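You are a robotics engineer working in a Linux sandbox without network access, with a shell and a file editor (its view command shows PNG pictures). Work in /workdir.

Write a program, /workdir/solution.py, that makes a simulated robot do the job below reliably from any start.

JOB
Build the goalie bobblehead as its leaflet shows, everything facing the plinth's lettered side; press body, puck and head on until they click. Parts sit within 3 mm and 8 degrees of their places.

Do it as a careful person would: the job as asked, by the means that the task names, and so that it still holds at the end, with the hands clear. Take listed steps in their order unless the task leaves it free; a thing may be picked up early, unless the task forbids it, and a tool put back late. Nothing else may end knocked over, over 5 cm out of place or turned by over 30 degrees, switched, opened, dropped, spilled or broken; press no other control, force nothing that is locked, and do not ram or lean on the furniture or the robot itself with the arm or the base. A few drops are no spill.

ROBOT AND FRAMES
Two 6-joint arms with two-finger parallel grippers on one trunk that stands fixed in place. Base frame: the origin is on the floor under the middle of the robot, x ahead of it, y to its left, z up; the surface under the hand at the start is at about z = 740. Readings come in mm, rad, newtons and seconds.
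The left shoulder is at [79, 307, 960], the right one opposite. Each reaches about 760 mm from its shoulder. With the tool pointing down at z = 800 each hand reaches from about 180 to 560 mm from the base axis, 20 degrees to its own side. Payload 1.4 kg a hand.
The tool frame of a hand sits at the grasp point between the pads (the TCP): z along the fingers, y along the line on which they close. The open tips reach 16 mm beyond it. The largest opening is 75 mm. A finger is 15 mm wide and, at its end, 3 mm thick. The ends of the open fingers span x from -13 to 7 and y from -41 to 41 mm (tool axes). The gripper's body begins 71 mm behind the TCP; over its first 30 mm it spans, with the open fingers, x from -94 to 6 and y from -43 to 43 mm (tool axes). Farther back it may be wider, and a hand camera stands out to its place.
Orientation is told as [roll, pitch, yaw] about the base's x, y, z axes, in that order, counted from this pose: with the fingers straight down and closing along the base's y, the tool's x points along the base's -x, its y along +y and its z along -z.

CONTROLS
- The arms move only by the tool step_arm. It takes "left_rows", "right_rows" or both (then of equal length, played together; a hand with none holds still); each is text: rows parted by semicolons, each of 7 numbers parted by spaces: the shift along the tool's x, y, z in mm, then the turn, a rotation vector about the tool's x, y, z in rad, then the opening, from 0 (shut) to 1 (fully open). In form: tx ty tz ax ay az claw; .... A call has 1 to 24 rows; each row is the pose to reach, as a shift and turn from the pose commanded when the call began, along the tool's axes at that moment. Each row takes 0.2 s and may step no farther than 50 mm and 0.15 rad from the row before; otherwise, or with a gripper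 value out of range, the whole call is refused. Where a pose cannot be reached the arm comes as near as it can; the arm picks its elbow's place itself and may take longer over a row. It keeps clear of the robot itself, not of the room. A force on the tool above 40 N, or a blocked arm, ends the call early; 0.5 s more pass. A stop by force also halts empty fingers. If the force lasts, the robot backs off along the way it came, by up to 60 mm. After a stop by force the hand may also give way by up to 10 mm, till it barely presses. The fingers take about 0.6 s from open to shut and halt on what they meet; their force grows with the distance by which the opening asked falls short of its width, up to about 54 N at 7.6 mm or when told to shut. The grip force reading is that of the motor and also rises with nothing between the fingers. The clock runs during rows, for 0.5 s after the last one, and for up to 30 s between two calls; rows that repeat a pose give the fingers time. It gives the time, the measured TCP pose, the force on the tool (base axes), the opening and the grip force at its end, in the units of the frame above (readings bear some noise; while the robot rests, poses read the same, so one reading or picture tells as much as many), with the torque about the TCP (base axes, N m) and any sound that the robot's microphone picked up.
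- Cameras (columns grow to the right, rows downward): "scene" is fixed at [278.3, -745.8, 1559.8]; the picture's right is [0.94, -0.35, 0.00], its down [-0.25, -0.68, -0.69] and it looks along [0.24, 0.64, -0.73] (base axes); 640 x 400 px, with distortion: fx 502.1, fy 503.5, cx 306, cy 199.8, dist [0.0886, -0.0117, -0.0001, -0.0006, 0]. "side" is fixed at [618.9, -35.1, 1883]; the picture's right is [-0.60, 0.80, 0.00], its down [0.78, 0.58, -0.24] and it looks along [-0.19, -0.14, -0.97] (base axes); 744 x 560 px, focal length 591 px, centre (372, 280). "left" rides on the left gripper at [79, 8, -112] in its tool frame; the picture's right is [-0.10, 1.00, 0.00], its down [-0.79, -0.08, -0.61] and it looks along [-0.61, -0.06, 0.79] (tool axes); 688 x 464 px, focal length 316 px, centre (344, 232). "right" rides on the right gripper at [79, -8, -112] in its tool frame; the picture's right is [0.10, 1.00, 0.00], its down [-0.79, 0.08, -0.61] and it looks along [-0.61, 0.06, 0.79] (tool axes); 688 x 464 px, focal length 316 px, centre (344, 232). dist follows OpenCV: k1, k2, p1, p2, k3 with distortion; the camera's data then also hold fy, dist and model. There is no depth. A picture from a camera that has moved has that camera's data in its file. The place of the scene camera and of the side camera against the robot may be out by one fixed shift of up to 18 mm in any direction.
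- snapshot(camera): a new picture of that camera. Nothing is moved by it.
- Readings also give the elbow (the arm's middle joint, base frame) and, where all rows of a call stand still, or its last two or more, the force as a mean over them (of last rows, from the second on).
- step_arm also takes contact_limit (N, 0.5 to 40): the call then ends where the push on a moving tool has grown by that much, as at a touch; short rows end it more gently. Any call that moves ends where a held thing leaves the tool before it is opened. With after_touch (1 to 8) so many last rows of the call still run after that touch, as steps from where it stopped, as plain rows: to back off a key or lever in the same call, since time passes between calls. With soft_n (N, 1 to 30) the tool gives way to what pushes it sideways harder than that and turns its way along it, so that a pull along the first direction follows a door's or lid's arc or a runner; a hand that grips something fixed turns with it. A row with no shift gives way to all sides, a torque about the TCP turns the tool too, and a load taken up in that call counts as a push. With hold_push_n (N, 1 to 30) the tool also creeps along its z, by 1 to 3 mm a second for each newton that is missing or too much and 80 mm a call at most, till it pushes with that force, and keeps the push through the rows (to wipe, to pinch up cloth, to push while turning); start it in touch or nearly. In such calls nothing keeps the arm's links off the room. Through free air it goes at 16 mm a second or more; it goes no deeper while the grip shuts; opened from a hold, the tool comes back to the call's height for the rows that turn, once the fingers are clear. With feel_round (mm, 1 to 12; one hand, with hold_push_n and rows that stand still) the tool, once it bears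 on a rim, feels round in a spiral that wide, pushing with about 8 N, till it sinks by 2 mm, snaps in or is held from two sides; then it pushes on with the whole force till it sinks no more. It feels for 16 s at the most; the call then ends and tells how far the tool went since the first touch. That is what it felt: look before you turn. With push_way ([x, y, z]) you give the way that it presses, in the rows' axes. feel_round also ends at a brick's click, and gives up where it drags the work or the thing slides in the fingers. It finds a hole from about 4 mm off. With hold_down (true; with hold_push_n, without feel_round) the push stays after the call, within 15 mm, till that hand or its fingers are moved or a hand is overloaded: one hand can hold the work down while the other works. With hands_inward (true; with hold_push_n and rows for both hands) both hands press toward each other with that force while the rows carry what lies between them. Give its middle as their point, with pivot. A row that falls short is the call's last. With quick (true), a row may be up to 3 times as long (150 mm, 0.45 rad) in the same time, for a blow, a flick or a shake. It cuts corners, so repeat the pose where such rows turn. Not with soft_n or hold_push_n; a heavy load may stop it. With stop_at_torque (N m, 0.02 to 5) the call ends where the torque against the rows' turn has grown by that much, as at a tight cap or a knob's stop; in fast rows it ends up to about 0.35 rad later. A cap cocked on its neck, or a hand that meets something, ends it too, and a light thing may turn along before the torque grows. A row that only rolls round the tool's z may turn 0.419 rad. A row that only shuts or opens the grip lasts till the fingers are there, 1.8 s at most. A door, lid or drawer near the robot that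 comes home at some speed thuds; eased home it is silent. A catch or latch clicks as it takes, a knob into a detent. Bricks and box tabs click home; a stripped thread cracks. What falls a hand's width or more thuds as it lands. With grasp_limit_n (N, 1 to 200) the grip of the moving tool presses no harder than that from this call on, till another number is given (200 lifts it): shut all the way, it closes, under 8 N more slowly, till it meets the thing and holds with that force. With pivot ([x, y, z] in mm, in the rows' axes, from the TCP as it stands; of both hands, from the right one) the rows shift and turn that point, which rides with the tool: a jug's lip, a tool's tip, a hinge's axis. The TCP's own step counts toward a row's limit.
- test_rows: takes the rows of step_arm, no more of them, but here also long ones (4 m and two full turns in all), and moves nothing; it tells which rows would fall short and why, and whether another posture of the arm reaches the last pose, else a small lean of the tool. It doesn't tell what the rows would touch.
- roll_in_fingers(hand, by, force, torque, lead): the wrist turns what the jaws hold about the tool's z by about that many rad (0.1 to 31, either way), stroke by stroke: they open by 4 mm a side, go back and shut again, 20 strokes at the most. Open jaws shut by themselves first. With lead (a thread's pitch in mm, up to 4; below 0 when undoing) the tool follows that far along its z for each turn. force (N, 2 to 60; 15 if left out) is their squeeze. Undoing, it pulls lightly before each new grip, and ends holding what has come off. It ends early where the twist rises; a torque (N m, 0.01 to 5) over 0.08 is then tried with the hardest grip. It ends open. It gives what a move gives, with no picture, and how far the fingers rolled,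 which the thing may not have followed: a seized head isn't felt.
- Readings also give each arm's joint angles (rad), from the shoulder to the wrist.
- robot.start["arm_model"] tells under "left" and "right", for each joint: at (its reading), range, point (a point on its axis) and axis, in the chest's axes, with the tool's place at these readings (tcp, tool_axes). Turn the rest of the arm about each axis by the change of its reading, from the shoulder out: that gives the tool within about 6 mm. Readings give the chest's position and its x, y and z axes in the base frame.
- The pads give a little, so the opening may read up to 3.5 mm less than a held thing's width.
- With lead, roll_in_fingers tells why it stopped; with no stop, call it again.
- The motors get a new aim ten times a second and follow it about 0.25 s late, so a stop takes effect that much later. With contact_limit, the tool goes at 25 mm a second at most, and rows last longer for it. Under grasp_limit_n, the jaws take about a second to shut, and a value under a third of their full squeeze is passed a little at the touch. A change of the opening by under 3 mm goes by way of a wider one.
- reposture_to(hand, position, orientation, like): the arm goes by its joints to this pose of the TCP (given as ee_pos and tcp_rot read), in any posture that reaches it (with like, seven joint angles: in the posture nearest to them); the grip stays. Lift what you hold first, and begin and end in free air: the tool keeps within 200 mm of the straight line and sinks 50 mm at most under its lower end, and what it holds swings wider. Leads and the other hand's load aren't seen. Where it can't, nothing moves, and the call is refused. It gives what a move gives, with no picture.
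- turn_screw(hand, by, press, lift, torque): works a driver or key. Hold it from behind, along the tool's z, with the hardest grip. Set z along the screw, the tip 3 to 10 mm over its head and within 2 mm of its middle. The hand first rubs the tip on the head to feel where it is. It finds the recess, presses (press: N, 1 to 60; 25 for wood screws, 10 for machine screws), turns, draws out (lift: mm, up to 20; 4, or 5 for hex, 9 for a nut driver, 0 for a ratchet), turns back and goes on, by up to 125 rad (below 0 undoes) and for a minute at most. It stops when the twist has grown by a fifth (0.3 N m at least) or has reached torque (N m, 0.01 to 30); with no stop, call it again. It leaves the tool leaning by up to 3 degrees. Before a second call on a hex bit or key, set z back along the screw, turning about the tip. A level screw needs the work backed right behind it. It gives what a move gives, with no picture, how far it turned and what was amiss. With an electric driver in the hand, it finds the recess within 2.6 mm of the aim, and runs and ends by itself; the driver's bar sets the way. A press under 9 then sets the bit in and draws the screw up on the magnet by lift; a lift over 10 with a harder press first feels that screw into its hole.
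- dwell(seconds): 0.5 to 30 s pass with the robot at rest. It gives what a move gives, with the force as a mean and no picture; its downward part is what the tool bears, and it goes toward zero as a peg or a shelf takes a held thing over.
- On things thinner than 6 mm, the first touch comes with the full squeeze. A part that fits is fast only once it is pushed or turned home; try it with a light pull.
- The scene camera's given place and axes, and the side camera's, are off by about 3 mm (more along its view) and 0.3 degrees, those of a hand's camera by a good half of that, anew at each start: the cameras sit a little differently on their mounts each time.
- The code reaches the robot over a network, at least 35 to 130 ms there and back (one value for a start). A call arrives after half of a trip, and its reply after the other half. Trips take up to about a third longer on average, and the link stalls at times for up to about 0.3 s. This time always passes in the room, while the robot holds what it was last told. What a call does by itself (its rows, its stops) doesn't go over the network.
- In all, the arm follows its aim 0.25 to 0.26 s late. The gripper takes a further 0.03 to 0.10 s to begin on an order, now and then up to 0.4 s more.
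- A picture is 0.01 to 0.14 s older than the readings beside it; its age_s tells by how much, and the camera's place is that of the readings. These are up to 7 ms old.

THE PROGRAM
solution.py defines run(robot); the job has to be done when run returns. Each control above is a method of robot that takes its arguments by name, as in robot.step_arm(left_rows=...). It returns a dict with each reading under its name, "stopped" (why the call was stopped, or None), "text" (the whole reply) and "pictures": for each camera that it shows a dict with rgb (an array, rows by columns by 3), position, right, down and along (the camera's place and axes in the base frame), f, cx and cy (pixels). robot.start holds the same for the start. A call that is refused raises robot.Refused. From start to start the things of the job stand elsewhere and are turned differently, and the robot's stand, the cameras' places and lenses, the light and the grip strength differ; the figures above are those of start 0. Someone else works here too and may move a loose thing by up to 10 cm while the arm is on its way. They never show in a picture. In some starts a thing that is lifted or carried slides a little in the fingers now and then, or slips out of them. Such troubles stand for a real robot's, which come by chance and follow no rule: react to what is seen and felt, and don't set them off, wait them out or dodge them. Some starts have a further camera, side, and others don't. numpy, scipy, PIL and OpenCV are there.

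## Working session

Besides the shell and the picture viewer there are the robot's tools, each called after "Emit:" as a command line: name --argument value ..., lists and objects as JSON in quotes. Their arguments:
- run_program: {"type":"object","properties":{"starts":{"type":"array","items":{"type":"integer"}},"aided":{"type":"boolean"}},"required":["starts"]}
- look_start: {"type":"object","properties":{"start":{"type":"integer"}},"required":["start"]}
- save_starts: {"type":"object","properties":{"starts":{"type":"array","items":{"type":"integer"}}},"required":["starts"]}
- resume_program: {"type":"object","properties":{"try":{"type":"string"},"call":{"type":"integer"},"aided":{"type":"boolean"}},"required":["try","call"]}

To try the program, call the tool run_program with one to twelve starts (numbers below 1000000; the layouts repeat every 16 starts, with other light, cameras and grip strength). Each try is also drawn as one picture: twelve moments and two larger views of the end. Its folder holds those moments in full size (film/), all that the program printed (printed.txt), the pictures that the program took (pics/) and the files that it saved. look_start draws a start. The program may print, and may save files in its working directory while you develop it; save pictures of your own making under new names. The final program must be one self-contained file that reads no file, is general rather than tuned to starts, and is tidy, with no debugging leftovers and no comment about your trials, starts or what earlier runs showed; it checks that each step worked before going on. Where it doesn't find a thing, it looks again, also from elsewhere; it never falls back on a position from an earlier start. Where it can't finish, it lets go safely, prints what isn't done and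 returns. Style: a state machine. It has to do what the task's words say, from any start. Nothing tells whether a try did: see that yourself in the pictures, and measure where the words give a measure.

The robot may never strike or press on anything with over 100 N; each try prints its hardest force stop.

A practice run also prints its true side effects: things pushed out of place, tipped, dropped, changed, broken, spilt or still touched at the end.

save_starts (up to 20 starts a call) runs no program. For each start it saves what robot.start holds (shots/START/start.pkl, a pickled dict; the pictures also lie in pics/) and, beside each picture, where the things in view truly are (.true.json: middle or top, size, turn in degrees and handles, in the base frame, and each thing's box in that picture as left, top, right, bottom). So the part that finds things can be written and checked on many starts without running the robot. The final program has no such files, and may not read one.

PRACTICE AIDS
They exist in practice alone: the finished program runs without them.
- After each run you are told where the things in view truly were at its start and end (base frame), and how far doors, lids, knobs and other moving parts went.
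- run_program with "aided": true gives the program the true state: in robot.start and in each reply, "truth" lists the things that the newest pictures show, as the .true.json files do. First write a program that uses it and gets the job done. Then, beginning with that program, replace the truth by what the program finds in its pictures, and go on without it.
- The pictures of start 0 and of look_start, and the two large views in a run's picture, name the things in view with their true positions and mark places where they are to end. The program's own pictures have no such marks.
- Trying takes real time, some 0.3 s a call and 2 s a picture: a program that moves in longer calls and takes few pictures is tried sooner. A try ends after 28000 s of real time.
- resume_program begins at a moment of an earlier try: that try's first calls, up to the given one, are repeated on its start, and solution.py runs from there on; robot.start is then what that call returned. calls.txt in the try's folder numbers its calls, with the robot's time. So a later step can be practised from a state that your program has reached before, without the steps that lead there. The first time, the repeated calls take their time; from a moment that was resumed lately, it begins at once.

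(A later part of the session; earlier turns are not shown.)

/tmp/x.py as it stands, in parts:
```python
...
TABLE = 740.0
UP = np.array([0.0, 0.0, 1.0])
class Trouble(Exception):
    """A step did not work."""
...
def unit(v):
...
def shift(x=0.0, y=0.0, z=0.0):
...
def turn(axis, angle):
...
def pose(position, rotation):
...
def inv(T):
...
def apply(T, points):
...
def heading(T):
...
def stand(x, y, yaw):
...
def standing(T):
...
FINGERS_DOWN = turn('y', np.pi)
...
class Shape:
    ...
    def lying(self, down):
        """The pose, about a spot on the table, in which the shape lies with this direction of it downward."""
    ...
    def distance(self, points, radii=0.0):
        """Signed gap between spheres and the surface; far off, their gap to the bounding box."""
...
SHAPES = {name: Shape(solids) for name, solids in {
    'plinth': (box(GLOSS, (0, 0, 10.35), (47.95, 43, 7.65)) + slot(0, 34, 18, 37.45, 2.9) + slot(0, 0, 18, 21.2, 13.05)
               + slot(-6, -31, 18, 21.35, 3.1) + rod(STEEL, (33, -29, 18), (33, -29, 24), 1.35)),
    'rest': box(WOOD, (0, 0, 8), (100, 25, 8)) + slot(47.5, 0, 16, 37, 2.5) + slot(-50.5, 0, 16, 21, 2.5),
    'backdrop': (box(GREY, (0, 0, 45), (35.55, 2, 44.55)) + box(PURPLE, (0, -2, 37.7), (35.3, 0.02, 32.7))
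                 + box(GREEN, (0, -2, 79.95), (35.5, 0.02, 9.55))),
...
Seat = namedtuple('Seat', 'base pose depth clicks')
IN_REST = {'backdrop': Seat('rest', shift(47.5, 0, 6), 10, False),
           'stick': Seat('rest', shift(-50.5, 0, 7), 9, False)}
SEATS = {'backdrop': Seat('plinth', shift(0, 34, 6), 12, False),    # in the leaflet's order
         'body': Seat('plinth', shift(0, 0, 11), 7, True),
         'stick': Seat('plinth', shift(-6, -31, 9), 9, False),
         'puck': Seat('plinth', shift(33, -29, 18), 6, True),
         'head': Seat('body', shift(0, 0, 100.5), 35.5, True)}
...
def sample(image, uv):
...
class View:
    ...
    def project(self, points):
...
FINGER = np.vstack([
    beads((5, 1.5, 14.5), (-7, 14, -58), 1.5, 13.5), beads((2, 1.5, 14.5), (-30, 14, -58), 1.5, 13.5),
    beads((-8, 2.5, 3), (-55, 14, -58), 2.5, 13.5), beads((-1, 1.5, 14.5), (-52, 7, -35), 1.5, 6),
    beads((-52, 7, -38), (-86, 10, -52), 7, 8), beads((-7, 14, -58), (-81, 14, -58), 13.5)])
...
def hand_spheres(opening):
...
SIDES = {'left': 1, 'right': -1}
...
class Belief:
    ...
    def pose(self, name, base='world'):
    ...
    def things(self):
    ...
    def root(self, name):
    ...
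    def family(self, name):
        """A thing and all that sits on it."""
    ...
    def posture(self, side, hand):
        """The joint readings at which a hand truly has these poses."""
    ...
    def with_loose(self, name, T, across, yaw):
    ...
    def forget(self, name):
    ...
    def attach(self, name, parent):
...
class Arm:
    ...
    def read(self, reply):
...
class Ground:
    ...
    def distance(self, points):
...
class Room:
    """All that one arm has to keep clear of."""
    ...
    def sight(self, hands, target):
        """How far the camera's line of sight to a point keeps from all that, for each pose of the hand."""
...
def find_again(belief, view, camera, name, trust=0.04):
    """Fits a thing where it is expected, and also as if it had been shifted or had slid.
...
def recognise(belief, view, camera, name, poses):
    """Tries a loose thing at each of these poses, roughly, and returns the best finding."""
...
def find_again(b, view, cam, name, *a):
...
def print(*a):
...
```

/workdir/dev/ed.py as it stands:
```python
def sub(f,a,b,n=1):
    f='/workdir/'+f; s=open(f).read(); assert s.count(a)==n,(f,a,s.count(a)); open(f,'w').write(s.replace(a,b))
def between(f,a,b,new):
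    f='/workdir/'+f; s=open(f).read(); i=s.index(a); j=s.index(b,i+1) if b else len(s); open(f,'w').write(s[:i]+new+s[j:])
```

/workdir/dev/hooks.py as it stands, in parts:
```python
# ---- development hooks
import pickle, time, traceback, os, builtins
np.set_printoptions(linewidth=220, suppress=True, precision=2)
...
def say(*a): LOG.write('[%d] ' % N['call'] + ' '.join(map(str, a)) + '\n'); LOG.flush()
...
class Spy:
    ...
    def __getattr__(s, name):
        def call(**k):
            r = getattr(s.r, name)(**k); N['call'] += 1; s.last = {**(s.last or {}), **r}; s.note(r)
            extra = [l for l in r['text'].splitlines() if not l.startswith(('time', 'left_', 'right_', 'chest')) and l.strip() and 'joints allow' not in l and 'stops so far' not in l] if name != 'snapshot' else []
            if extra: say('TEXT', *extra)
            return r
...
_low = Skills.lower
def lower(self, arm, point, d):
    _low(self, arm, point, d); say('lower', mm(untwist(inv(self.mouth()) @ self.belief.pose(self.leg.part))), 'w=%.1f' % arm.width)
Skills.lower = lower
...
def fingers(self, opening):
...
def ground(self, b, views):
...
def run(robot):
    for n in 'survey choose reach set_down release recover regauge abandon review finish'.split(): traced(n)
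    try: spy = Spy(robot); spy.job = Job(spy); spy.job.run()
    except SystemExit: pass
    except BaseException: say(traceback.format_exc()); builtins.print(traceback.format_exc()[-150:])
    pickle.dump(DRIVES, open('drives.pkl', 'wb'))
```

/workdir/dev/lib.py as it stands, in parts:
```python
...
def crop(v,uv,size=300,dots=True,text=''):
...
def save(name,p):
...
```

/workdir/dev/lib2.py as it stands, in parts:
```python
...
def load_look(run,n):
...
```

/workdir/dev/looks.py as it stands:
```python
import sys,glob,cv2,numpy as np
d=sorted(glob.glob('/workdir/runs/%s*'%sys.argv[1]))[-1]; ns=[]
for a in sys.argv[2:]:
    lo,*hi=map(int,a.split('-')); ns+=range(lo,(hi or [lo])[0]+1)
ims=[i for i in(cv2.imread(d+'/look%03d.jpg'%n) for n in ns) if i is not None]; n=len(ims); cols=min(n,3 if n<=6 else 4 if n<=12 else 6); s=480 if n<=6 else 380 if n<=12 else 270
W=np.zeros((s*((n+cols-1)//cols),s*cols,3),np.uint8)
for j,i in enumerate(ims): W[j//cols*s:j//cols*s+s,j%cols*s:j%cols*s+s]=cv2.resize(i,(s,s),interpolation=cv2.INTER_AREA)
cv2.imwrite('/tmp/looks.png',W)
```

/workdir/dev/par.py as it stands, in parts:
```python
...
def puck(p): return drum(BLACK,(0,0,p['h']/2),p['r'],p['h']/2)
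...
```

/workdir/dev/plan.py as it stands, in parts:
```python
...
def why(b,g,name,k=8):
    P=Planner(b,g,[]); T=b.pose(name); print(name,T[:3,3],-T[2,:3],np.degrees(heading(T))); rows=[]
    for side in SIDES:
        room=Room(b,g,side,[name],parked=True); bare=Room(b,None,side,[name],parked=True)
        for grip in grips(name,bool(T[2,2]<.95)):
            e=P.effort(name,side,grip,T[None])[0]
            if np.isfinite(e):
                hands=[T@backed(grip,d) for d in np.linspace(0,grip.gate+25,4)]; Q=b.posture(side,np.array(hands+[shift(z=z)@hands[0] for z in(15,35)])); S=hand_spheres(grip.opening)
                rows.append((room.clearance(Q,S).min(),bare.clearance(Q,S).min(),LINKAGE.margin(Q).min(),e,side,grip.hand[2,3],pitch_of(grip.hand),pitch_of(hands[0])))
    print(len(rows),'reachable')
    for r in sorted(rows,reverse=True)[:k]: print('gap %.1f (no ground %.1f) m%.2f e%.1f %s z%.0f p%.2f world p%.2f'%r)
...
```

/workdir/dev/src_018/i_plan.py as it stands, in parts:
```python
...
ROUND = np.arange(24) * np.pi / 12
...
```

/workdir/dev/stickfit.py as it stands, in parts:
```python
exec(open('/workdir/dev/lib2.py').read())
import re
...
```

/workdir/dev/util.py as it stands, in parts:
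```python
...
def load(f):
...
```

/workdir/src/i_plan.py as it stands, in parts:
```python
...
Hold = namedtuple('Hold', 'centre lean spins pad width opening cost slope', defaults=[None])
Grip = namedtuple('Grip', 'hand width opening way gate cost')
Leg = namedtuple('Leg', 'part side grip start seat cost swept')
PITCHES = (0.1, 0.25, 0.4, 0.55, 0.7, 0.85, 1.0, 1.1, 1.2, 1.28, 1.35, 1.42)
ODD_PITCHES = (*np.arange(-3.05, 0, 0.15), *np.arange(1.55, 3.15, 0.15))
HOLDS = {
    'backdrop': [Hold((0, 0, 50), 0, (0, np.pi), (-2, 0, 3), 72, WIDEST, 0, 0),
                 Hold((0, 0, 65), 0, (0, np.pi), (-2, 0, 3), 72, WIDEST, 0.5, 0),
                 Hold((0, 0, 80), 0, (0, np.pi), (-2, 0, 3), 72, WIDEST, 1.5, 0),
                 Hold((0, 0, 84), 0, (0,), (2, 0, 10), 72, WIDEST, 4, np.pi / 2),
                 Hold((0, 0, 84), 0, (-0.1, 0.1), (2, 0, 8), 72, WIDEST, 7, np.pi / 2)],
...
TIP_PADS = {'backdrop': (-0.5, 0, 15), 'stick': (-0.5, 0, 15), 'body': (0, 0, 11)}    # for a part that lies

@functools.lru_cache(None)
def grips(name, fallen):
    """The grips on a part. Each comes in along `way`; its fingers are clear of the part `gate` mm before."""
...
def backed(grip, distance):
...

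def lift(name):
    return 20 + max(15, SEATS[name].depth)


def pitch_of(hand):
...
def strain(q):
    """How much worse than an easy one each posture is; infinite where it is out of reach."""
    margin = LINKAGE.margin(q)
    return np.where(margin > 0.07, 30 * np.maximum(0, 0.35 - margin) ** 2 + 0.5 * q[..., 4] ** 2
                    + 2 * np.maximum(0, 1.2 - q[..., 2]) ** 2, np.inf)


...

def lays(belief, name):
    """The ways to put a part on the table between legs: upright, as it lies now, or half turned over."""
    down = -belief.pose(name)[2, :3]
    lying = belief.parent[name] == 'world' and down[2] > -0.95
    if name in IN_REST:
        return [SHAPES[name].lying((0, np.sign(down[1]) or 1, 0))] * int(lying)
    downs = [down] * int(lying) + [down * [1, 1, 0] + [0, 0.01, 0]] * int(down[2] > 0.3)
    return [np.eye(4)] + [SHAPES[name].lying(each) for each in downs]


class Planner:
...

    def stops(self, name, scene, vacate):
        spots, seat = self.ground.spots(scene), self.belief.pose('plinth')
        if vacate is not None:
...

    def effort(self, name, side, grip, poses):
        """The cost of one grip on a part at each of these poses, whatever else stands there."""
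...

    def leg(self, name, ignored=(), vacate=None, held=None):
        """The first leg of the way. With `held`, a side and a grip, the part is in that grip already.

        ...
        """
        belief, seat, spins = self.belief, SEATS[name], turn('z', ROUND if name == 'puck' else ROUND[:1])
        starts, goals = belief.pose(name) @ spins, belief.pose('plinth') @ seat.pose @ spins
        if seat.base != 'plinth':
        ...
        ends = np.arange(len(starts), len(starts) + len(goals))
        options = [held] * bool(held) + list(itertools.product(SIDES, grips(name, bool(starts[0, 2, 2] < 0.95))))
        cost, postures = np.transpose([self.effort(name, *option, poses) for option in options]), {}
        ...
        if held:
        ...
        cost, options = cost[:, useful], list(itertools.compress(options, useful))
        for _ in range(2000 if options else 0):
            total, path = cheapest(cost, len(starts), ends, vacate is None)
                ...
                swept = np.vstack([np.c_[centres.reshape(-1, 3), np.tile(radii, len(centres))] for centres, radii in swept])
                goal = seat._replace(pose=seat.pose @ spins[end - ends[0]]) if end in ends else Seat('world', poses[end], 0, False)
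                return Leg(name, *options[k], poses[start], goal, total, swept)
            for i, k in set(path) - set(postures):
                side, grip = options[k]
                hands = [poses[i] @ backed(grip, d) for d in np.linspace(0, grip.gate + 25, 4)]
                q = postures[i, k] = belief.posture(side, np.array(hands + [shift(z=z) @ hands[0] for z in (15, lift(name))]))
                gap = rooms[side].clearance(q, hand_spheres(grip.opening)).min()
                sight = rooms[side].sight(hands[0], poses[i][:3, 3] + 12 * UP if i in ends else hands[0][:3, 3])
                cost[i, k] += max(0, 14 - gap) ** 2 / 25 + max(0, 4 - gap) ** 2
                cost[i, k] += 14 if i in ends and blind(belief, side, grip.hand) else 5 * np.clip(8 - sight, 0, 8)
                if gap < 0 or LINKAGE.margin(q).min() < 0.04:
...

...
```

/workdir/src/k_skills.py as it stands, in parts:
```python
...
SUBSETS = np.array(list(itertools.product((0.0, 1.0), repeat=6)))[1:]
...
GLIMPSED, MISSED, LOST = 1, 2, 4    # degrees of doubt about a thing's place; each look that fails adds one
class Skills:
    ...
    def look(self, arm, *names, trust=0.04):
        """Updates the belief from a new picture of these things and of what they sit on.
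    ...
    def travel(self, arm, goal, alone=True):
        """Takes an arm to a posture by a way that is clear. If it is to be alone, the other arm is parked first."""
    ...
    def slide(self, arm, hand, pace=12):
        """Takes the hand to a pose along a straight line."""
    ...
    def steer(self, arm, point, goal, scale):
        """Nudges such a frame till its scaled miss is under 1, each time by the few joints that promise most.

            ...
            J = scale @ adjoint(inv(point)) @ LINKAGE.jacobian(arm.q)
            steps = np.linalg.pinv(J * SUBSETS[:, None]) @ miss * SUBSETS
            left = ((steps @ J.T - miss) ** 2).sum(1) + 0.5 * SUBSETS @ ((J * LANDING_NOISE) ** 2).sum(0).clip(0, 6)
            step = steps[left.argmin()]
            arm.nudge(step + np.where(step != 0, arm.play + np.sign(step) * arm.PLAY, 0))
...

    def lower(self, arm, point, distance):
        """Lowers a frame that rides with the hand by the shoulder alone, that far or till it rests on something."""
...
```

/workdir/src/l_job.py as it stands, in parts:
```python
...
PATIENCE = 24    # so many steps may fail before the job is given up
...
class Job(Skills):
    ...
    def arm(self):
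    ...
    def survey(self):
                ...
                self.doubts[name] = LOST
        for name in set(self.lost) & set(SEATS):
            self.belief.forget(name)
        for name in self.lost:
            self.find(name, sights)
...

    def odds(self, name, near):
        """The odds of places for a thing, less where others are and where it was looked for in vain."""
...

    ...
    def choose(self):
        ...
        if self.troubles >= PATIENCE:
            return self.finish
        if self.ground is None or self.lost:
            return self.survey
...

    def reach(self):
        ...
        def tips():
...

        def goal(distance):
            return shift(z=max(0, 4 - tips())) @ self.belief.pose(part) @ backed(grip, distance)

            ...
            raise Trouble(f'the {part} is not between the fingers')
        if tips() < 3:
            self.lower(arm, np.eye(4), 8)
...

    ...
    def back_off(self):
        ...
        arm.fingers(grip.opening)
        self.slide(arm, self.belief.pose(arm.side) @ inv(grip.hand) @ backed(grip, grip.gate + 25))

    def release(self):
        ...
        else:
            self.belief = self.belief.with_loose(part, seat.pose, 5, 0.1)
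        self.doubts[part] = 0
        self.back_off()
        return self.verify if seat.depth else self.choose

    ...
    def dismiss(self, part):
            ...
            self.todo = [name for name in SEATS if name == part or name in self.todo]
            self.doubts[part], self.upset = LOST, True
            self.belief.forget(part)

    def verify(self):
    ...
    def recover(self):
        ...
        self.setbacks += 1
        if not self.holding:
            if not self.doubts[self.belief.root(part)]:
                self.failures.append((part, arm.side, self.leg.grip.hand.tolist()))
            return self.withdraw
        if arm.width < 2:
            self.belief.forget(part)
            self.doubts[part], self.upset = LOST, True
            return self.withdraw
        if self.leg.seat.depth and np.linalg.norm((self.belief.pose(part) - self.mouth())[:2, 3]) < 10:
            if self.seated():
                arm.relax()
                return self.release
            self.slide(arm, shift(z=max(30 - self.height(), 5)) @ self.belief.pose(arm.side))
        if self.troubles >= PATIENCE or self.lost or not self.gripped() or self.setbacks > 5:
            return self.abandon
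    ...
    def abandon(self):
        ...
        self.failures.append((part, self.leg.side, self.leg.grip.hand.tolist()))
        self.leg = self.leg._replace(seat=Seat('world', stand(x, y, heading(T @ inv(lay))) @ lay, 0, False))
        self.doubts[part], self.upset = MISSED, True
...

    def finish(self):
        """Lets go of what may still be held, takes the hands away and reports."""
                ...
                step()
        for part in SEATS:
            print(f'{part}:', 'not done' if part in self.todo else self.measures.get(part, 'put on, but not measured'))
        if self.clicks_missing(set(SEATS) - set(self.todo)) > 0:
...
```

```bash
cd /workdir && cat > dev/crop.py <<'EOF'
exec(open('/workdir/dev/lib2.py').read())
# crop.py part half run:look ...  -> /tmp/crop.png, plain enlarged crops
part,half=sys.argv[1],float(sys.argv[2]); ims=[]
for a in sys.argv[3:]:
    run,n=a.split(':'); b,view,side,names=load_look(run,int(n)); c=apply(b.pose(part,side+' camera'),SHAPES[part].middle); uv=view.project(c); s=300/(2*half*view.f/c[2])
    im=cv2.warpAffine((255*(view.rgb/255)**.5).astype(np.uint8),np.c_[-np.eye(2)*s,150+uv*s],(300,300),flags=cv2.INTER_CUBIC); cv2.putText(im,a[-9:],(2,14),0,.45,(255,255,0)); ims.append(im)
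while len(ims)%4 and len(ims)>4: ims.append(0*ims[0])
Image.fromarray(np.vstack([np.hstack(ims[i:i+4]) for i in range(0,len(ims),4)])).save('/tmp/crop.png')
EOF
python3 dev/crop.py puck 18 026_start5:75 026_start5:76 026_start5:77 026_start5:78 026_start5:81 026_start5:82 026_start5:83 026_start5:84; python3 dev/looks.py 026_start2 15-18; ls shots/2/pics | head; python3 - <<'EOF'
import json,glob
for f in glob.glob('/workdir/shots/5/pics/*.true.json'):
    for t in json.load(open(f))['things']:
        if 'puck' in t['name']: print(t)
EOF
```

```text
000_left.json
000_left.png
000_left.true.json
000_right.json
000_right.png
000_right.true.json
000_scene.json
000_scene.png
000_scene.true.json
000_side.json
{'name': 'tiny puck', 'centre': [384.0, -273.0, 745.0], 'size': [18.0, 18.0, 10.0], 'yaw': 56.0, 'tilt': 0, 'foot_top_z': [740.0, 750.0], 'box': [379, 309, 391, 322]}
{'name': 'tiny puck', 'centre': [384.0, -273.0, 745.0], 'size': [18.0, 18.0, 10.0], 'yaw': 56.0, 'tilt': 0, 'foot_top_z': [740.0, 750.0], 'box': [311, 282, 322, 293]}
{'name': 'tiny puck', 'centre': [384.0, -273.0, 745.0], 'size': [18.0, 18.0, 10.0], 'yaw': 56.0, 'tilt': 0, 'foot_top_z': [740.0, 750.0], 'box': [352, 199, 365, 214]}
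{'name': 'tiny puck', 'centre': [384.0, -273.0, 745.0], 'size': [18.0, 18.0, 10.0], 'yaw': 56.0, 'tilt': 0, 'foot_top_z': [740.0, 750.0], 'box': [199, 203, 216, 218]}
```

View /tmp/crop.png

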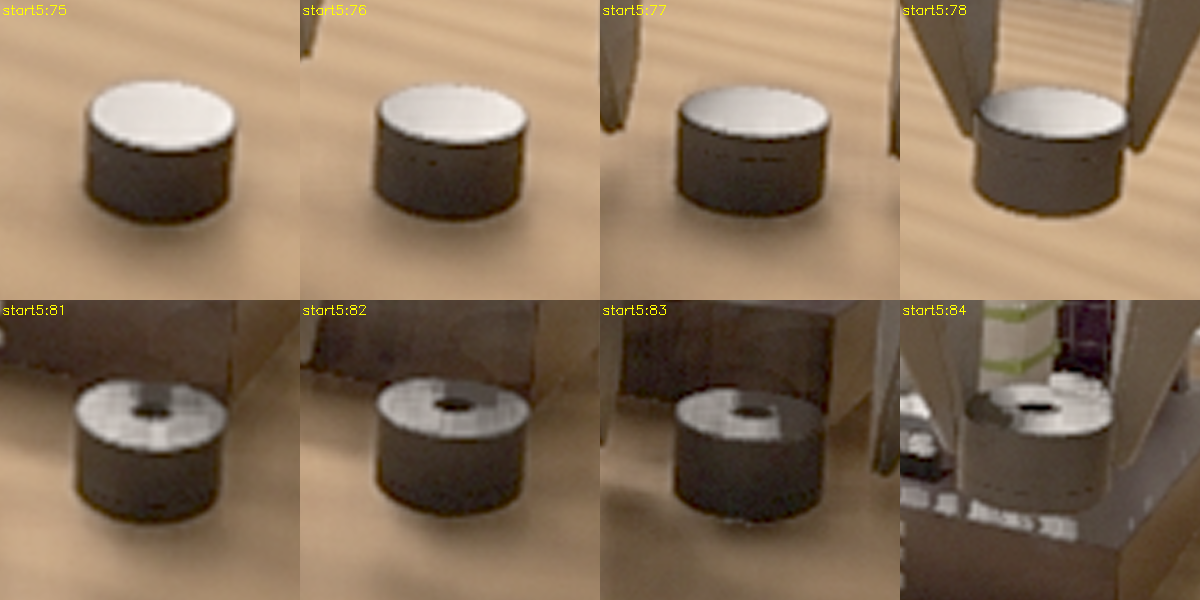

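View /tmp/looks.png

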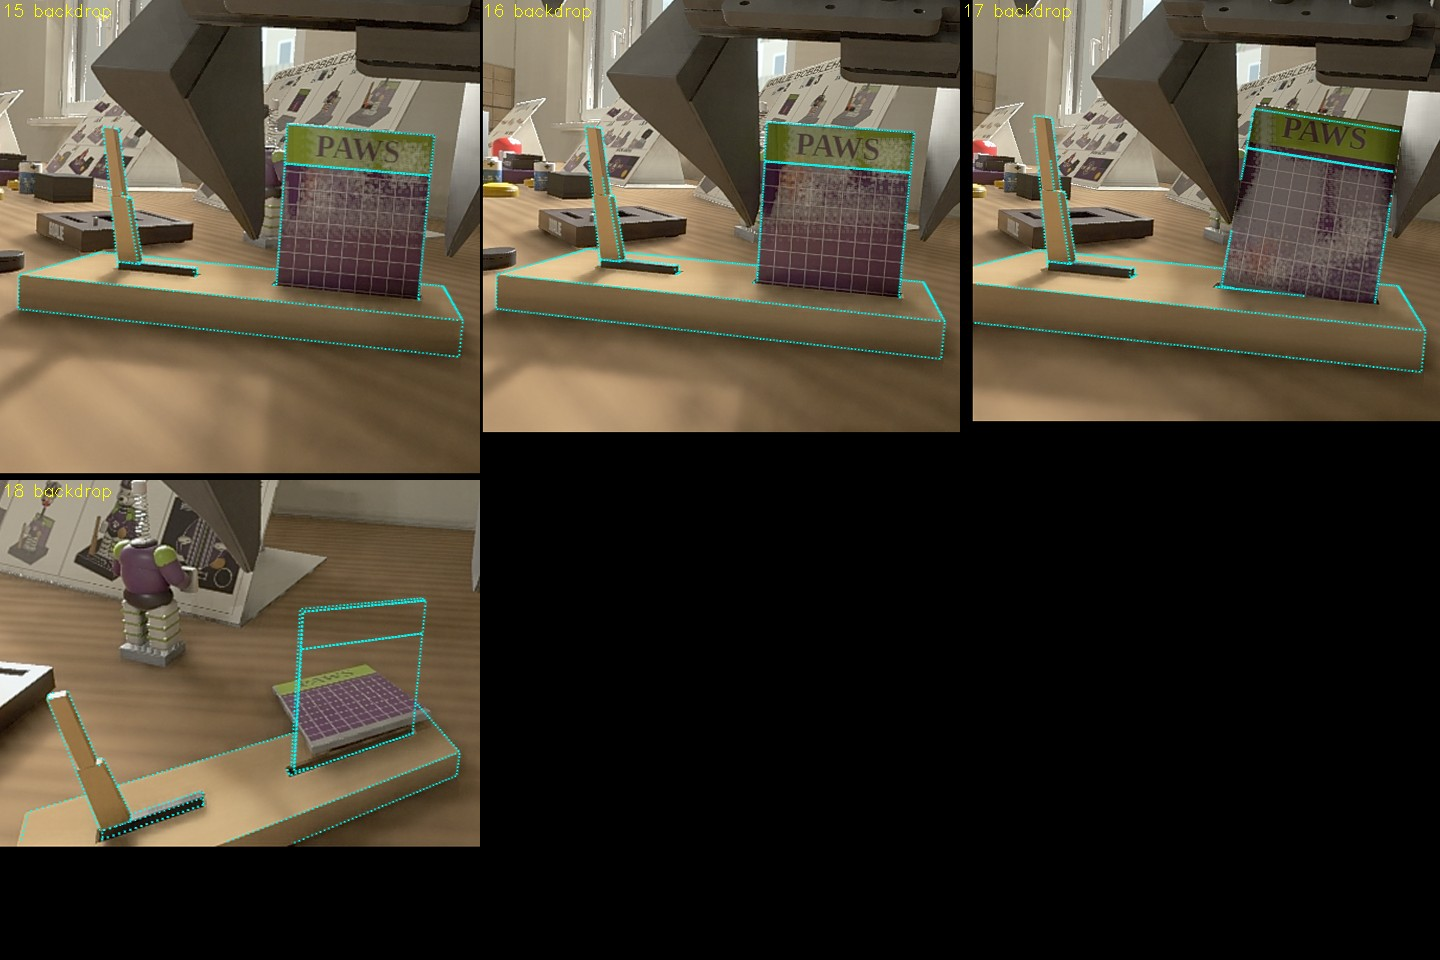

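```bash
cd /workdir && python3 - <<'EOF'
import pickle,numpy as np
np.set_printoptions(linewidth=200,suppress=True,precision=0)
for call,side,n,q0,c0,goal,cmd,q,lag in pickle.load(open('runs/026_start2/drives.pkl','rb')):
    if 55<=call<=71: print(call,n,'want',(goal-q0)*1000,'got',(q-q0)*1000, np.round(q,2).tolist() if call in(55,69) else '')
EOF
cat dev/dry.py | head -20
```

```text
55 1 want [ 0.  0. -7.  0.  0.  0.] got [-0.  4. -6. -3.  1. -0.] [0.39, 1.21, 0.81, 0.47, -0.72, -0.7]
56 3 want [ 16.  14. -38.  11.  30.  19.] got [ 17.  -1. -15.  -9.  24.  20.] 
57 1 want [ 0.  7.  0.  0.  0. -8.] got [-2. 13.  2. -3. -0. -2.] 
58 1 want [ 0. -9.  0.  0.  0.  0.] got [ -2.  -3. -12.   9.   1.  -2.] 
59 4 want [  17.   55. -112.   54.   14.   17.] got [  16.   68. -139.   73.   18.   17.] 
60 1 want [  0.   0.   5.   0. -19.  -7.] got [ -3.   6.  29.  -7. -10. -16.] 
61 1 want [  0. -12. -18.   0.  -8.  15.] got [ -0. -13.  -3.  -6.  -5.  18.] 
62 1 want [  0.   0. -12.   0.  -4.   0.] got [-1.  0.  2. -6. -7. -1.] 
63 1 want [  0.   0. -11.   0.   0.   0.] got [ -0.  -4. -29.  -0.  -1.  -1.] 
64 1 want [ 0.  0. 24.  0.  0. -7.] got [  2.  11.  58. -19.   1.  -4.] 
65 1 want [  0. -29.   0.   0.  12.   0.] got [ -0. -53.  16.  -9.   7.  -1.] 
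66 1 want [  0.  34. -21.   0.  -7.   9.] got [ -3.   5.  15. -20. -15.  10.] 
67 1 want [  0.  18. -12.   0.  10.   0.] got [-0.  8. -4. -2.  2. -1.] 
68 1 want [ 0.  6.  0.  0. 12.  0.] got [-0. 14. 10. -8. 15.  1.] 
69 1 want [  0. -15.   0.   0.   0.   6.] got [  1.  -9. -21.   0.  -0.   8.] [0.42, 1.26, 0.71, 0.47, -0.69, -0.65]
71 1 want [  23.  258. -600.  515.   38.  -35.] got [  25.  109. -316.  324.   41.  -39.] 
exec(open('/workdir/dev/lib2.py').read())
for run in sys.argv[1:]:
    b,sights=load_survey(run); s=int(run.split('start')[1])%16; W=layout(s)
    if s==0: W['plinth']=stand(605,-100,-np.pi/2)
    for n,T in W.items(): b.put(n,'world',T,doubt(1,1,.01,.01))
    g=Ground(b,cameras(b,sights)); out=[]; t0=time.time(); todo=list(SEATS)
    for k in SIDES: b.arm_moved(k,PARK[k])
    for _ in range(14):
        if not todo: break
        n=todo[0]; P=Planner(b,g,[]); leg=P.leg(n); blk,sw=P.in_the_way(leg,n,[m for m in todo[1:] if m not in IN_REST])
        if blk: leg=P.leg(blk,vacate=sw) or leg
        if not leg: out.append('FAIL '+n); b.put(n,SEATS[n].base,SEATS[n].pose,doubt(1,1,.01,.01)); todo.pop(0); continue
        H=leg.grip.hand; end=b.pose(leg.seat.base)@leg.seat.pose; fin=leg.seat.base!='world'
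        out.append('%s:%s z%.0f p%.2f c%.0f'%(leg.part[:4],leg.side[0],H[2,3],pitch_of(H),leg.cost)+('' if fin else '>(%.0f,%.0f)'%tuple(end[:2,3])))
        b.put(leg.part,leg.seat.base,leg.seat.pose,doubt(1,1,.01,.01))
        if fin: todo.pop(0)
    print(s,'%.0fs'%(time.time()-t0),'|'.join(out),flush=True)
```

```bash
cd /workdir && cp -r src /workdir/dev/src_v1 && python3 - <<'EOF'
exec(open('dev/ed.py').read())
# ---- plan
sub('src/i_plan.py',"Grip = namedtuple('Grip', 'hand width opening way gate cost')","Grip = namedtuple('Grip', 'hand width opening way path cost')")
between('src/i_plan.py',"@functools.lru_cache(None)\ndef grips","def lift(name)",'''def entries(gate, slant):
    """Ways for a hand to come round a part, as lists of (distance to go, turn about the part, step aside).

    The backdrop leaves the fingers just 2 mm a side, so on a slant they pass its edges one after the other.
    """
    if not slant:
        return [[(gate + 25, 0, 0), (gate, 0, 0), (0.6 * gate, 0, 0), (0, 0, 0)]]
    return [[(distance, 0.25 * s, aside * s) for distance, aside in ((gate + 35, 3), (gate + 10, 3), (17, 3), (15, -2), (0, -2))]
            + [(0, 0, 0)] for s in (-1, 1)]


@functools.lru_cache(None)
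def grips(name, fallen):
    """The grips on a part. Each comes in along `way`, through the poses of `path`, told from the last."""
    shape, holds, found = SHAPES[name], HOLDS[name], []
    if fallen and name in TIP_PADS:
        holds = [hold._replace(pad=pad, cost=hold.cost + extra, slope=None)
                 for hold in holds for pad, extra in ((hold.pad, 0), (TIP_PADS[name], 2))]
    for hold in holds:
        for spin, pitch in itertools.product(hold.spins, PITCHES + ODD_PITCHES * fallen):
            facing = shift(*hold.centre) @ turn('y', hold.lean) @ turn('z', np.pi / 2 + spin)
            hand = facing @ turn('y', -pitch) @ FINGERS_DOWN @ shift(*-np.array(hold.pad))
            way = hand[:3, 2] if hold.slope is None else (facing @ turn('y', hold.slope))[:3, 0]
            spheres, shut, room = hand_spheres(hold.opening), hand_spheres(hold.width), (hold.opening - hold.width) / 2
            passing = apply(hand, spheres[:, :3]) - np.arange(0, 90, 4.0)[:, None, None] * way
            gap = shape.distance(passing, spheres[:, 3]).min(1)
            if gap.min() > min(4, room - 0.6) and shape.distance(apply(hand, shut[:, :3]), shut[:, 3]).min() > -3.5:
                for entry in entries(4.0 * np.flatnonzero(gap < room + 3).max(initial=3) + 6, hold.slope == 0):
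                    path = [turn('z', slant) @ shift(*-distance * way) @ hand @ shift(y=aside) for distance, slant, aside in entry]
                    found.append(Grip(hand, hold.width, hold.opening, way, inv(hand) @ path, hold.cost))
    return found


''')
sub('src/i_plan.py',"+ 2 * np.maximum(0, 1.2 - q[..., 2]) ** 2","+ 15 * np.maximum(0, 1.15 - q[..., 2]) ** 2")
between('src/i_plan.py',"    def stops(self","    def effort(",'''    def places(self, name, scene, vacate):
        """Free places on the table, each facing all ways."""
        spots = self.ground.spots(scene)
        if vacate is not None:
            low = vacate[vacate[:, 2] - vacate[:, 3] < TABLE + SHAPES[name].high[2] + 25]
            spots = spots[(cdist(spots[:, :2], low[:, :2]) - low[:, 3]).min(1, initial=99) > 55]
        return stand(spots[:, :1], spots[:, 1:2], heading(self.belief.pose('plinth')) + ROUND[::2]).reshape(-1, 4, 4)

    def goals(self, name, places, spins):
        """Where a part's way may end. A flat part that lies face down is first tipped over its foot."""
        if name in IN_REST and self.belief.parent[name] == 'world' and self.belief.pose(name)[2, 1] > 0.7:
            return [on_table(T) for T in places @ shift(y=-45) @ SHAPES[name].lying((0, 0.2, -1))]
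        return [SEATS[name]._replace(pose=T) for T in SEATS[name].pose @ spins]

    def where(self, seat):
        """A seat's pose in the world, once the parts before it are on."""
        if seat.base in SEATS:
            return self.where(SEATS[seat.base]) @ seat.pose
        return seat.pose if seat.base == 'world' else self.belief.pose(seat.base) @ seat.pose

''')
between('src/i_plan.py',"        belief, seat, spins = self.belief","        options = [held]",'''        belief, spins = self.belief, turn('z', ROUND if name == 'puck' else ROUND[:1])
        rooms = {side: Room(belief, self.ground, side, [name, *ignored], parked=True) for side in SIDES}
        places = self.places(name, rooms['left'].scene, vacate)
        starts, goals = belief.pose(name) @ spins, self.goals(name, places, spins)
        seats = [*map(on_table, starts), *goals, *(on_table(T) for lay in lays(belief, name) for T in places @ lay)]
        poses, ends = np.array([self.where(seat) for seat in seats]), len(starts) + np.arange(len(goals))
''')
sub('src/i_plan.py',"for _ in range(2000 if options else 0):","for _ in range(2000 if options and goals else 0):")
between('src/i_plan.py',"                goal = seat._replace","            for i, k in set(path)","                return Leg(name, *options[k], poses[start], seats[end], total, swept)\n")
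between('src/i_plan.py',"                hands = [poses[i] @ backed","                gap = rooms",'''                hand = poses[i] @ grip.hand
                way = [hand, *hand @ grip.path[:-1], *shift(z=[15, lift(name)]) @ hand]
                q = postures[i, k] = belief.posture(side, np.array(way))
''')
sub('src/i_plan.py',"sight(hands[0], poses[i][:3, 3] + 12 * UP if i in ends else hands[0][:3, 3])","sight(hand, poses[i][:3, 3] + 12 * UP if seats[i].depth else hand[:3, 3])")
sub('src/i_plan.py',"14 if i in ends and blind","14 if seats[i].depth and blind")
sub('src/i_plan.py',"def lays(belief, name):",'''def on_table(T):
    return Seat('world', T, 0, False)


def lays(belief, name):''')
# ---- skills
sub('src/k_skills.py',"""            steps = np.linalg.pinv(J * SUBSETS[:, None]) @ miss * SUBSETS
""","""            steps = np.linalg.pinv(J * SUBSETS[:, None]) @ miss * SUBSETS
            steps /= np.abs(steps / 0.1).max(1, keepdims=True).clip(1)
""")
# ---- job
between('src/l_job.py',"        def goal(distance):","        if tips() < 3:",'''        def goal(step):
            return shift(z=max(0, 4 - tips())) @ self.belief.pose(part) @ grip.hand @ grip.path[step]

        def astray():
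            self.look(arm, part)
            return self.miss(arm, np.eye(4), goal(-1))[:3]

        arm.fingers(grip.opening)
        self.travel(arm, self.belief.posture(arm.side, goal(0)))
        self.look(arm, part)
        self.slide(arm, goal(1))
        self.look(arm, part)
        for step in range(1, len(grip.path)):
            if step > 1:
                self.slide(arm, goal(step), 8)
            self.steer(arm, np.eye(4), goal(step), scale)
        miss = astray()
        if 4 < np.linalg.norm(miss) < 16 and grip.way @ grip.hand[:3, :3] @ miss < 9:    # else a fingertip is against it
            self.steer(arm, np.eye(4), goal(-1), scale)
            miss = astray()
        if np.linalg.norm(miss) > 10:
            raise Trouble(f'the {part} is not between the fingers')
''')
sub('src/l_job.py',"self.belief.pose(arm.side) @ inv(grip.hand) @ backed(grip, grip.gate + 25))","self.belief.pose(arm.side) @ grip.path[0])")
sub('src/l_job.py',"""            self.belief = self.belief.with_loose(part, seat.pose, 5, 0.1)
        self.doubts[part] = 0
""","""            self.belief = self.belief.with_loose(part, seat.pose, 5, 0.1)
        self.doubts[part] = 0 if seat.depth or standing(seat.pose) else MISSED
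""")
sub('src/l_job.py',"""            self.doubts[part], self.upset = LOST, True
            self.belief.forget(part)
""","""            self.lose(part)
""")
sub('src/l_job.py',"""        for name in set(self.lost) & set(SEATS):
            self.belief.forget(name)
""","""        if 'rest' in self.lost and 'rest' in self.belief.things():
            for part in self.belief.family('rest')[1:]:
                self.lose(part)
        for part in set(self.lost) & set(SEATS):
            self.belief.forget(part)
""")
sub('src/l_job.py',"""    def odds(self, name, near):""",'''    def lose(self, part):
        self.belief.forget(part)
        self.doubts[part], self.upset = LOST, True

    def odds(self, name, near):''')
between('src/l_job.py',"        if not self.holding:\n            if not self.doubts","        if self.leg.seat.depth and np",'''        if not self.holding:
            if not self.doubts[self.belief.root(part)]:
                self.failures.append((part, arm.side, self.leg.grip.hand.tolist()))
                if part in self.todo:    # the fingers may have knocked it over
                    self.belief.attach(part, 'world')
                    self.doubts[part], self.upset = MISSED, True
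            return self.withdraw
        if arm.width < 2:
            self.lose(part)
            return self.withdraw
''')
sub('src/l_job.py',"""        if self.troubles >= PATIENCE or self.lost""","""        if not self.leg.seat.depth and self.setbacks > 2:
            return self.let_go
        if self.troubles >= PATIENCE or self.lost""")
sub('src/l_job.py',"            return self.finish\n        x, y, _","            return self.let_go\n        x, y, _")
sub('src/l_job.py',"seat=Seat('world', stand(x, y, heading(T @ inv(lay))) @ lay, 0, False))","seat=on_table(stand(x, y, heading(T @ inv(lay))) @ lay))")
between('src/l_job.py',"    def finish(self):","        for part in SEATS:\n            print",'''    def let_go(self):
        """Lowers the hand till what it holds rests on something, and leaves it there."""
        with contextlib.suppress(Trouble, self.robot.Refused):
            self.lower(self.arm, np.eye(4), 150)
        self.lose(self.leg.part)
        return self.withdraw

    def finish(self):
        """Lets go of what may still be held, takes the hands away and reports."""
        steps = [self.let_go, self.withdraw] if self.holding else []
        for step in steps + [functools.partial(self.park, arm) for arm in self.arms.values()]:
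            with contextlib.suppress(Trouble, self.robot.Refused):
                step()
''')
sub('dev/plan.py',"hands=[T@backed(grip,d) for d in np.linspace(0,grip.gate+25,4)]","hands=list(T@grip.hand@grip.path[::-1])")
sub('dev/hooks.py',"_low(self, arm, point, d); say(","_low(self, arm, point, d); self.leg.part in self.belief.things() and say(")
sub('dev/hooks.py',"N['call'] += 1; s.last","N['call'] += 1; N['call'] > CAP[0] and sys.exit(); s.last")
sub('dev/hooks.py',"import pickle, time,","CAP = [700]\nimport sys, pickle, time,")
sub('dev/hooks.py',"regauge abandon review","regauge abandon let_go review")
EOF
python3 - <<'EOF'
exec(open('/workdir/dev/lib2.py').read())
S=SHAPES['backdrop']
for g in grips('backdrop',False):
    if abs(g.hand[2,3]-52)<3 and round(pitch_of(g.hand),2) in (0.1,0.4,0.85,1.2) and g.way[1]>0:
        sp=hand_spheres(75); n=len(FINGER); out=[]
        for T in g.hand@g.path:
            c=apply(T,sp[:,:3]); d=S.distance(c,sp[:,3]); 
            out.append('(%.1f/%.0f %.1f/%.0f)'%(d[:n].min(),(c[:n,1]+sp[:n,3]).max()+2,d[n:2*n].min(),(c[n:2*n,1]+sp[:n,3]).max()+2))
        print('%.2f'%pitch_of(g.hand),*out)
EOF
```

```text
0.10 (17.2/8 27.7/-17) (6.5/32 16.7/7) (-0.3/81 5.8/57) (4.6/84 0.9/60) (4.6/99 0.6/74) (1.9/88 2.0/88)
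0.10 (27.7/-17 17.2/8) (16.7/7 6.5/32) (5.8/57 -0.3/81) (0.9/60 4.6/84) (0.6/74 4.6/99) (1.9/88 2.0/88)
0.40 (29.1/4 42.4/-19) (8.2/29 24.5/5) (-0.3/59 6.3/35) (4.6/62 1.2/38) (4.7/76 0.6/53) (1.9/66 2.0/66)
0.40 (42.4/-19 29.1/4) (24.5/5 8.2/29) (6.3/35 -0.3/59) (1.2/38 4.6/62) (0.6/53 4.7/76) (1.9/66 2.0/66)
0.85 (32.6/-17 50.5/-40) (8.0/8 26.3/-16) (0.1/18 15.9/-5) (4.6/21 12.4/-2) (4.7/36 0.7/12) (2.0/24 2.0/24)
0.85 (50.5/-40 32.6/-17) (26.3/-16 8.0/8) (15.9/-5 0.1/18) (12.4/-2 4.6/21) (0.7/12 4.7/36) (2.0/24 2.0/24)
1.20 (34.5/-33 52.1/-52) (9.6/-9 27.8/-28) (-0.4/6 13.7/-13) (4.6/9 10.1/-10) (4.7/24 0.6/4) (2.0/14 2.0/14)
1.20 (52.1/-52 34.5/-33) (27.8/-28 9.6/-9) (13.7/-13 -0.4/6) (10.1/-10 4.6/9) (0.6/4 4.7/24) (2.0/14 2.0/14)
```

```bash
cd /workdir && python3 - <<'EOF'
exec(open('dev/ed.py').read())
between('src/i_plan.py',"def entries(gate","@functools.lru_cache",'''def entries(touch, slant):
    """Ways for a hand to come round a part that it could touch from that far, as (distance, turn, step aside).

    The backdrop leaves the fingers just 2 mm a side, so on a slant they pass its edges one after the other.
    """
    if not slant:
        return [[(touch + 34, 0, 0), (touch + 9, 0, 0), (0.6 * touch + 5, 0, 0), (0, 0, 0)]]
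    steps = ((44, -3), (19, -3), (1, -3), (-1, 2), (-17, 2))
    return [[(touch + more, 0.25 * s, aside * s) for more, aside in steps] + [(0, 0, 0)] for s in (-1, 1)]


''')
sub('src/i_plan.py',".max(initial=3) + 6, hold.slope == 0)",".max(initial=3) - 3, hold.slope == 0)")
EOF
python3 - <<'EOF'
exec(open('/workdir/dev/lib2.py').read())
S=SHAPES['backdrop']; seen=set()
for g in grips('backdrop',False):
    key=(round(g.hand[2,3]),round(pitch_of(g.hand),2))
    if key[1] in (0.1,0.4,0.85,1.2) and g.way[1]>.5 and key not in seen:
        seen.add(key); sp=hand_spheres(75); n=len(FINGER); out=[]
        for T in g.hand@g.path:
            c=apply(T,sp[:,:3]); d=S.distance(c,sp[:,3]); k=c[:,2]-sp[:,3]<89
            out.append('(%.1f/%.0f %.1f/%.0f)'%(d[:n].min(),((c[:,1]+sp[:,3]+2)[:n][k[:n]]).max(),d[n:2*n].min(),((c[:,1]+sp[:,3]+2)[n:2*n][k[n:2*n]]).max()))
        print(key,*out)
EOF
timeout 560 python3 dev/dry.py 025_start39 025_start41 026_start2 024_start63 024_start20 019_start13 019_start14 020_start32 021_start17 020_start19
```

```text
(53, np.float64(0.1)) (20.1/-25 25.5/-47) (10.8/-1 13.6/-23) (6.7/17 5.8/-5) (1.5/17 8.8/-5) (0.8/33 5.6/11) (1.9/55 2.0/55)
(52, np.float64(0.4)) (30.9/-27 41.0/-49) (12.0/-3 22.5/-25) (6.3/14 7.4/-7) (1.2/15 8.9/-6) (0.6/31 5.1/9) (1.9/33 2.0/33)
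(50, np.float64(0.85)) (33.7/-28 49.0/-49) (10.8/-4 24.8/-25) (5.6/14 7.3/-7) (0.6/14 7.7/-7) (0.9/30 4.6/9) (2.0/12 2.0/12)
(49, np.float64(1.2)) (35.3/-31 50.6/-51) (12.1/-7 26.4/-26) (5.6/10 8.9/-9) (0.6/11 8.9/-8) (0.7/27 4.6/7) (2.0/14 2.0/14)
(68, np.float64(0.1)) (24.5/-25 30.1/-46) (10.0/-0 17.0/-22) (6.2/17 4.9/-4) (1.3/18 7.2/-3) (0.6/33 5.0/12) (1.9/40 2.0/40)
(67, np.float64(0.4)) (30.3/-27 43.8/-48) (10.9/-3 21.8/-23) (6.0/15 6.4/-6) (0.9/16 7.9/-5) (0.6/31 4.7/10) (1.9/26 2.0/26)
(65, np.float64(0.85)) (33.7/-29 49.0/-49) (10.8/-4 24.8/-25) (5.6/13 7.3/-7) (0.6/14 7.7/-7) (0.9/29 4.6/9) (2.0/12 2.0/12)
(64, np.float64(1.2)) (35.3/-31 50.6/-51) (12.1/-7 26.4/-26) (5.6/10 8.9/-9) (0.6/11 8.9/-8) (0.7/27 4.6/7) (2.0/14 2.0/14)
(83, np.float64(0.1)) (25.5/-29 36.1/-49) (10.2/-5 18.2/-25) (5.9/13 5.6/-8) (0.9/13 7.5/-7) (0.6/29 4.7/8) (1.9/24 2.0/24)
(82, np.float64(0.4)) (32.9/-30 46.6/-51) (12.5/-6 24.6/-27) (5.8/11 8.8/-9) (0.8/12 9.6/-8) (0.7/27 4.6/7) (1.9/18 2.0/18)
(80, np.float64(0.85)) (33.7/-29 49.0/-49) (10.8/-5 24.8/-25) (5.6/13 7.3/-7) (0.6/13 7.7/-7) (0.9/29 4.6/9) (2.0/12 2.0/12)
(79, np.float64(1.2)) (35.3/-31 50.6/-51) (12.1/-7 26.4/-26) (5.6/10 8.9/-9) (0.6/11 8.9/-8) (0.7/27 4.6/7) (2.0/14 2.0/14)
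7 5s back:r z68 p0.10 c14|body:r z81 p0.40 c27>(480,-280)|body:r z70 p0.55 c12|stic:r z81 p0.40 c17|puck:r z20 p0.70 c22|head:r z46 p0.25 c13
9 3s back:r z52 p0.55 c12|body:r z70 p0.55 c12|stic:r z81 p0.40 c17|puck:r z20 p0.70 c22|head:r z45 p0.55 c12
2 4s head:r z46 p0.40 c24>(440,-40)|back:r z65 p1.00 c17|body:l z69 p0.70 c26>(360,40)|body:l z70 p0.55 c13|stic:l z81 p0.40 c19|puck:r z20 p0.70 c22|head:l z46 p0.40 c12
15 5s body:r z69 p0.70 c25>(320,240)|back:r z88 p1.35 c47|body:l z70 p0.55 c13|stic:r z58 p1.10 c21|head:l z46 p0.40 c24>(320,440)|puck:l z20 p0.70 c23|head:l z46 p0.40 c12
4 3s back:r z52 p0.40 c12|body:r z69 p0.70 c25>(480,-320)|body:r z70 p0.55 c12|stic:r z81 p0.40 c17|puck:r z20 p0.70 c22|head:r z46 p0.40 c12
13 2s back:r z52 p0.40 c12|body:r z70 p0.55 c12|stic:r z81 p0.40 c17|puck:r z20 p0.70 c22|head:r z46 p0.40 c12
14 4s back:r z52 p0.40 c12|body:r z70 p0.55 c13|stic:r z81 p0.40 c17|puck:r z20 p0.70 c22|head:l z46 p0.40 c24>(320,-40)|head:r z46 p0.40 c12
0 4s back:r z51 p0.70 c13|body:l z70 p0.55 c25>(520,80)|body:r z69 p0.70 c13|stic:r z80 p0.70 c18|puck:l z19 p0.85 c41>(520,40)|puck:r z20 p0.70 c22|head:r z46 p0.40 c25>(440,-80)|head:r z45 p0.70 c13
1 3s back:r z52 p0.40 c12|body:r z86 p0.25 c17|stic:r z81 p0.40 c17|puck:r z20 p0.70 c22|head:r z46 p0.40 c12
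3 3s back:r z52 p0.40 c12|body:r z81 p0.55 c27>(360,-200)|body:r z70 p0.55 c12|stic:r z81 p0.40 c17|puck:r z20 p0.70 c22|head:r z46 p0.25 c12
```

```bash
cd /workdir && cat > dev/hole.py <<'EOF'
exec(open('/workdir/dev/lib2.py').read())
import re
def stat(view,T):
    eye=inv(T)[:3,3]; top=eye[2]>5
    def ring(r,c=(0,0)): return sample(view.rgb,view.project(apply(T@shift(*c,10*top),r*turn('z',ROUND)[:,:3,0]))[None])[0].mean(-1)+5
    inner=min(ring(.7,c).mean() for c in itertools.product((-1,0,1),repeat=2)); outer=ring(5)
    return inner/np.median(outer), inner/np.percentile(outer,25), np.median(outer), abs(unit(eye)[2]), np.linalg.norm(eye)
for run in sorted(glob.glob('/workdir/runs/02[456]_*')):
    run=os.path.basename(run); L=open('/workdir/runs/%s/log.txt'%run).read(); out=[]
    for n in re.findall(r'NEAR (\d+) puck',L)[:6]+re.findall(r'reach[^\n]*puck[^\n]*\n[^\n]*look (\d+)',L)[:4]:
        b,view,side,names=load_look(run,int(n)); cam=side+' camera'
        if 'NEAR %s '%n in L: b=recognise(b,view,cam,'puck',[b.pose('puck')]).belief
        else: b=find_again(b,view,cam,'puck').belief
        out.append('%s: %.2f %.2f L%.0f e%.1f d%.0f'%(n,*stat(view,b.pose('puck',cam))))
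    print(run,' | '.join(out))
EOF
timeout 500 python3 dev/hole.py
```

```text
024_start20 45: 0.99 1.00 L30 e0.7 d252 | 46: 1.00 1.01 L39 e0.5 d189
024_start22 55: 1.00 1.02 L63 e0.6 d254 | 56: 1.00 1.02 L144 e0.5 d194
024_start37 37: 0.97 1.04 L64 e0.7 d254 | 38: 1.01 1.02 L46 e0.5 d191
024_start63 76: 1.00 1.01 L167 e0.6 d251 | 84: 1.02 1.09 L124 e0.3 d189
025_start39 46: 0.99 1.00 L35 e0.8 d254 | 47: 0.99 1.01 L43 e0.5 d195
025_start40 44: 1.00 1.02 L39 e0.7 d246 | 45: 0.96 1.06 L162 e0.5 d188
025_start41 51: 0.99 1.02 L160 e0.5 d252 | 52: 0.98 1.02 L199 e0.5 d191
025_start42 37: 0.98 1.01 L115 e0.7 d250 | 38: 0.97 1.01 L110 e0.5 d189
025_start43 39: 1.00 1.01 L33 e0.7 d255 | 40: 0.99 1.02 L238 e0.4 d190
026_start10 
026_start2 
026_start5 45: 0.99 1.00 L36 e0.7 d249 | 80: 0.29 0.30 L34 e0.7 d251 | 46: 0.99 1.02 L84 e0.8 d187 | 75: 0.99 1.03 L202 e0.5 d185 | 81: 0.12 0.21 L102 e0.5 d186 | 208: 0.18 0.18 L87 e0.5 d188
```

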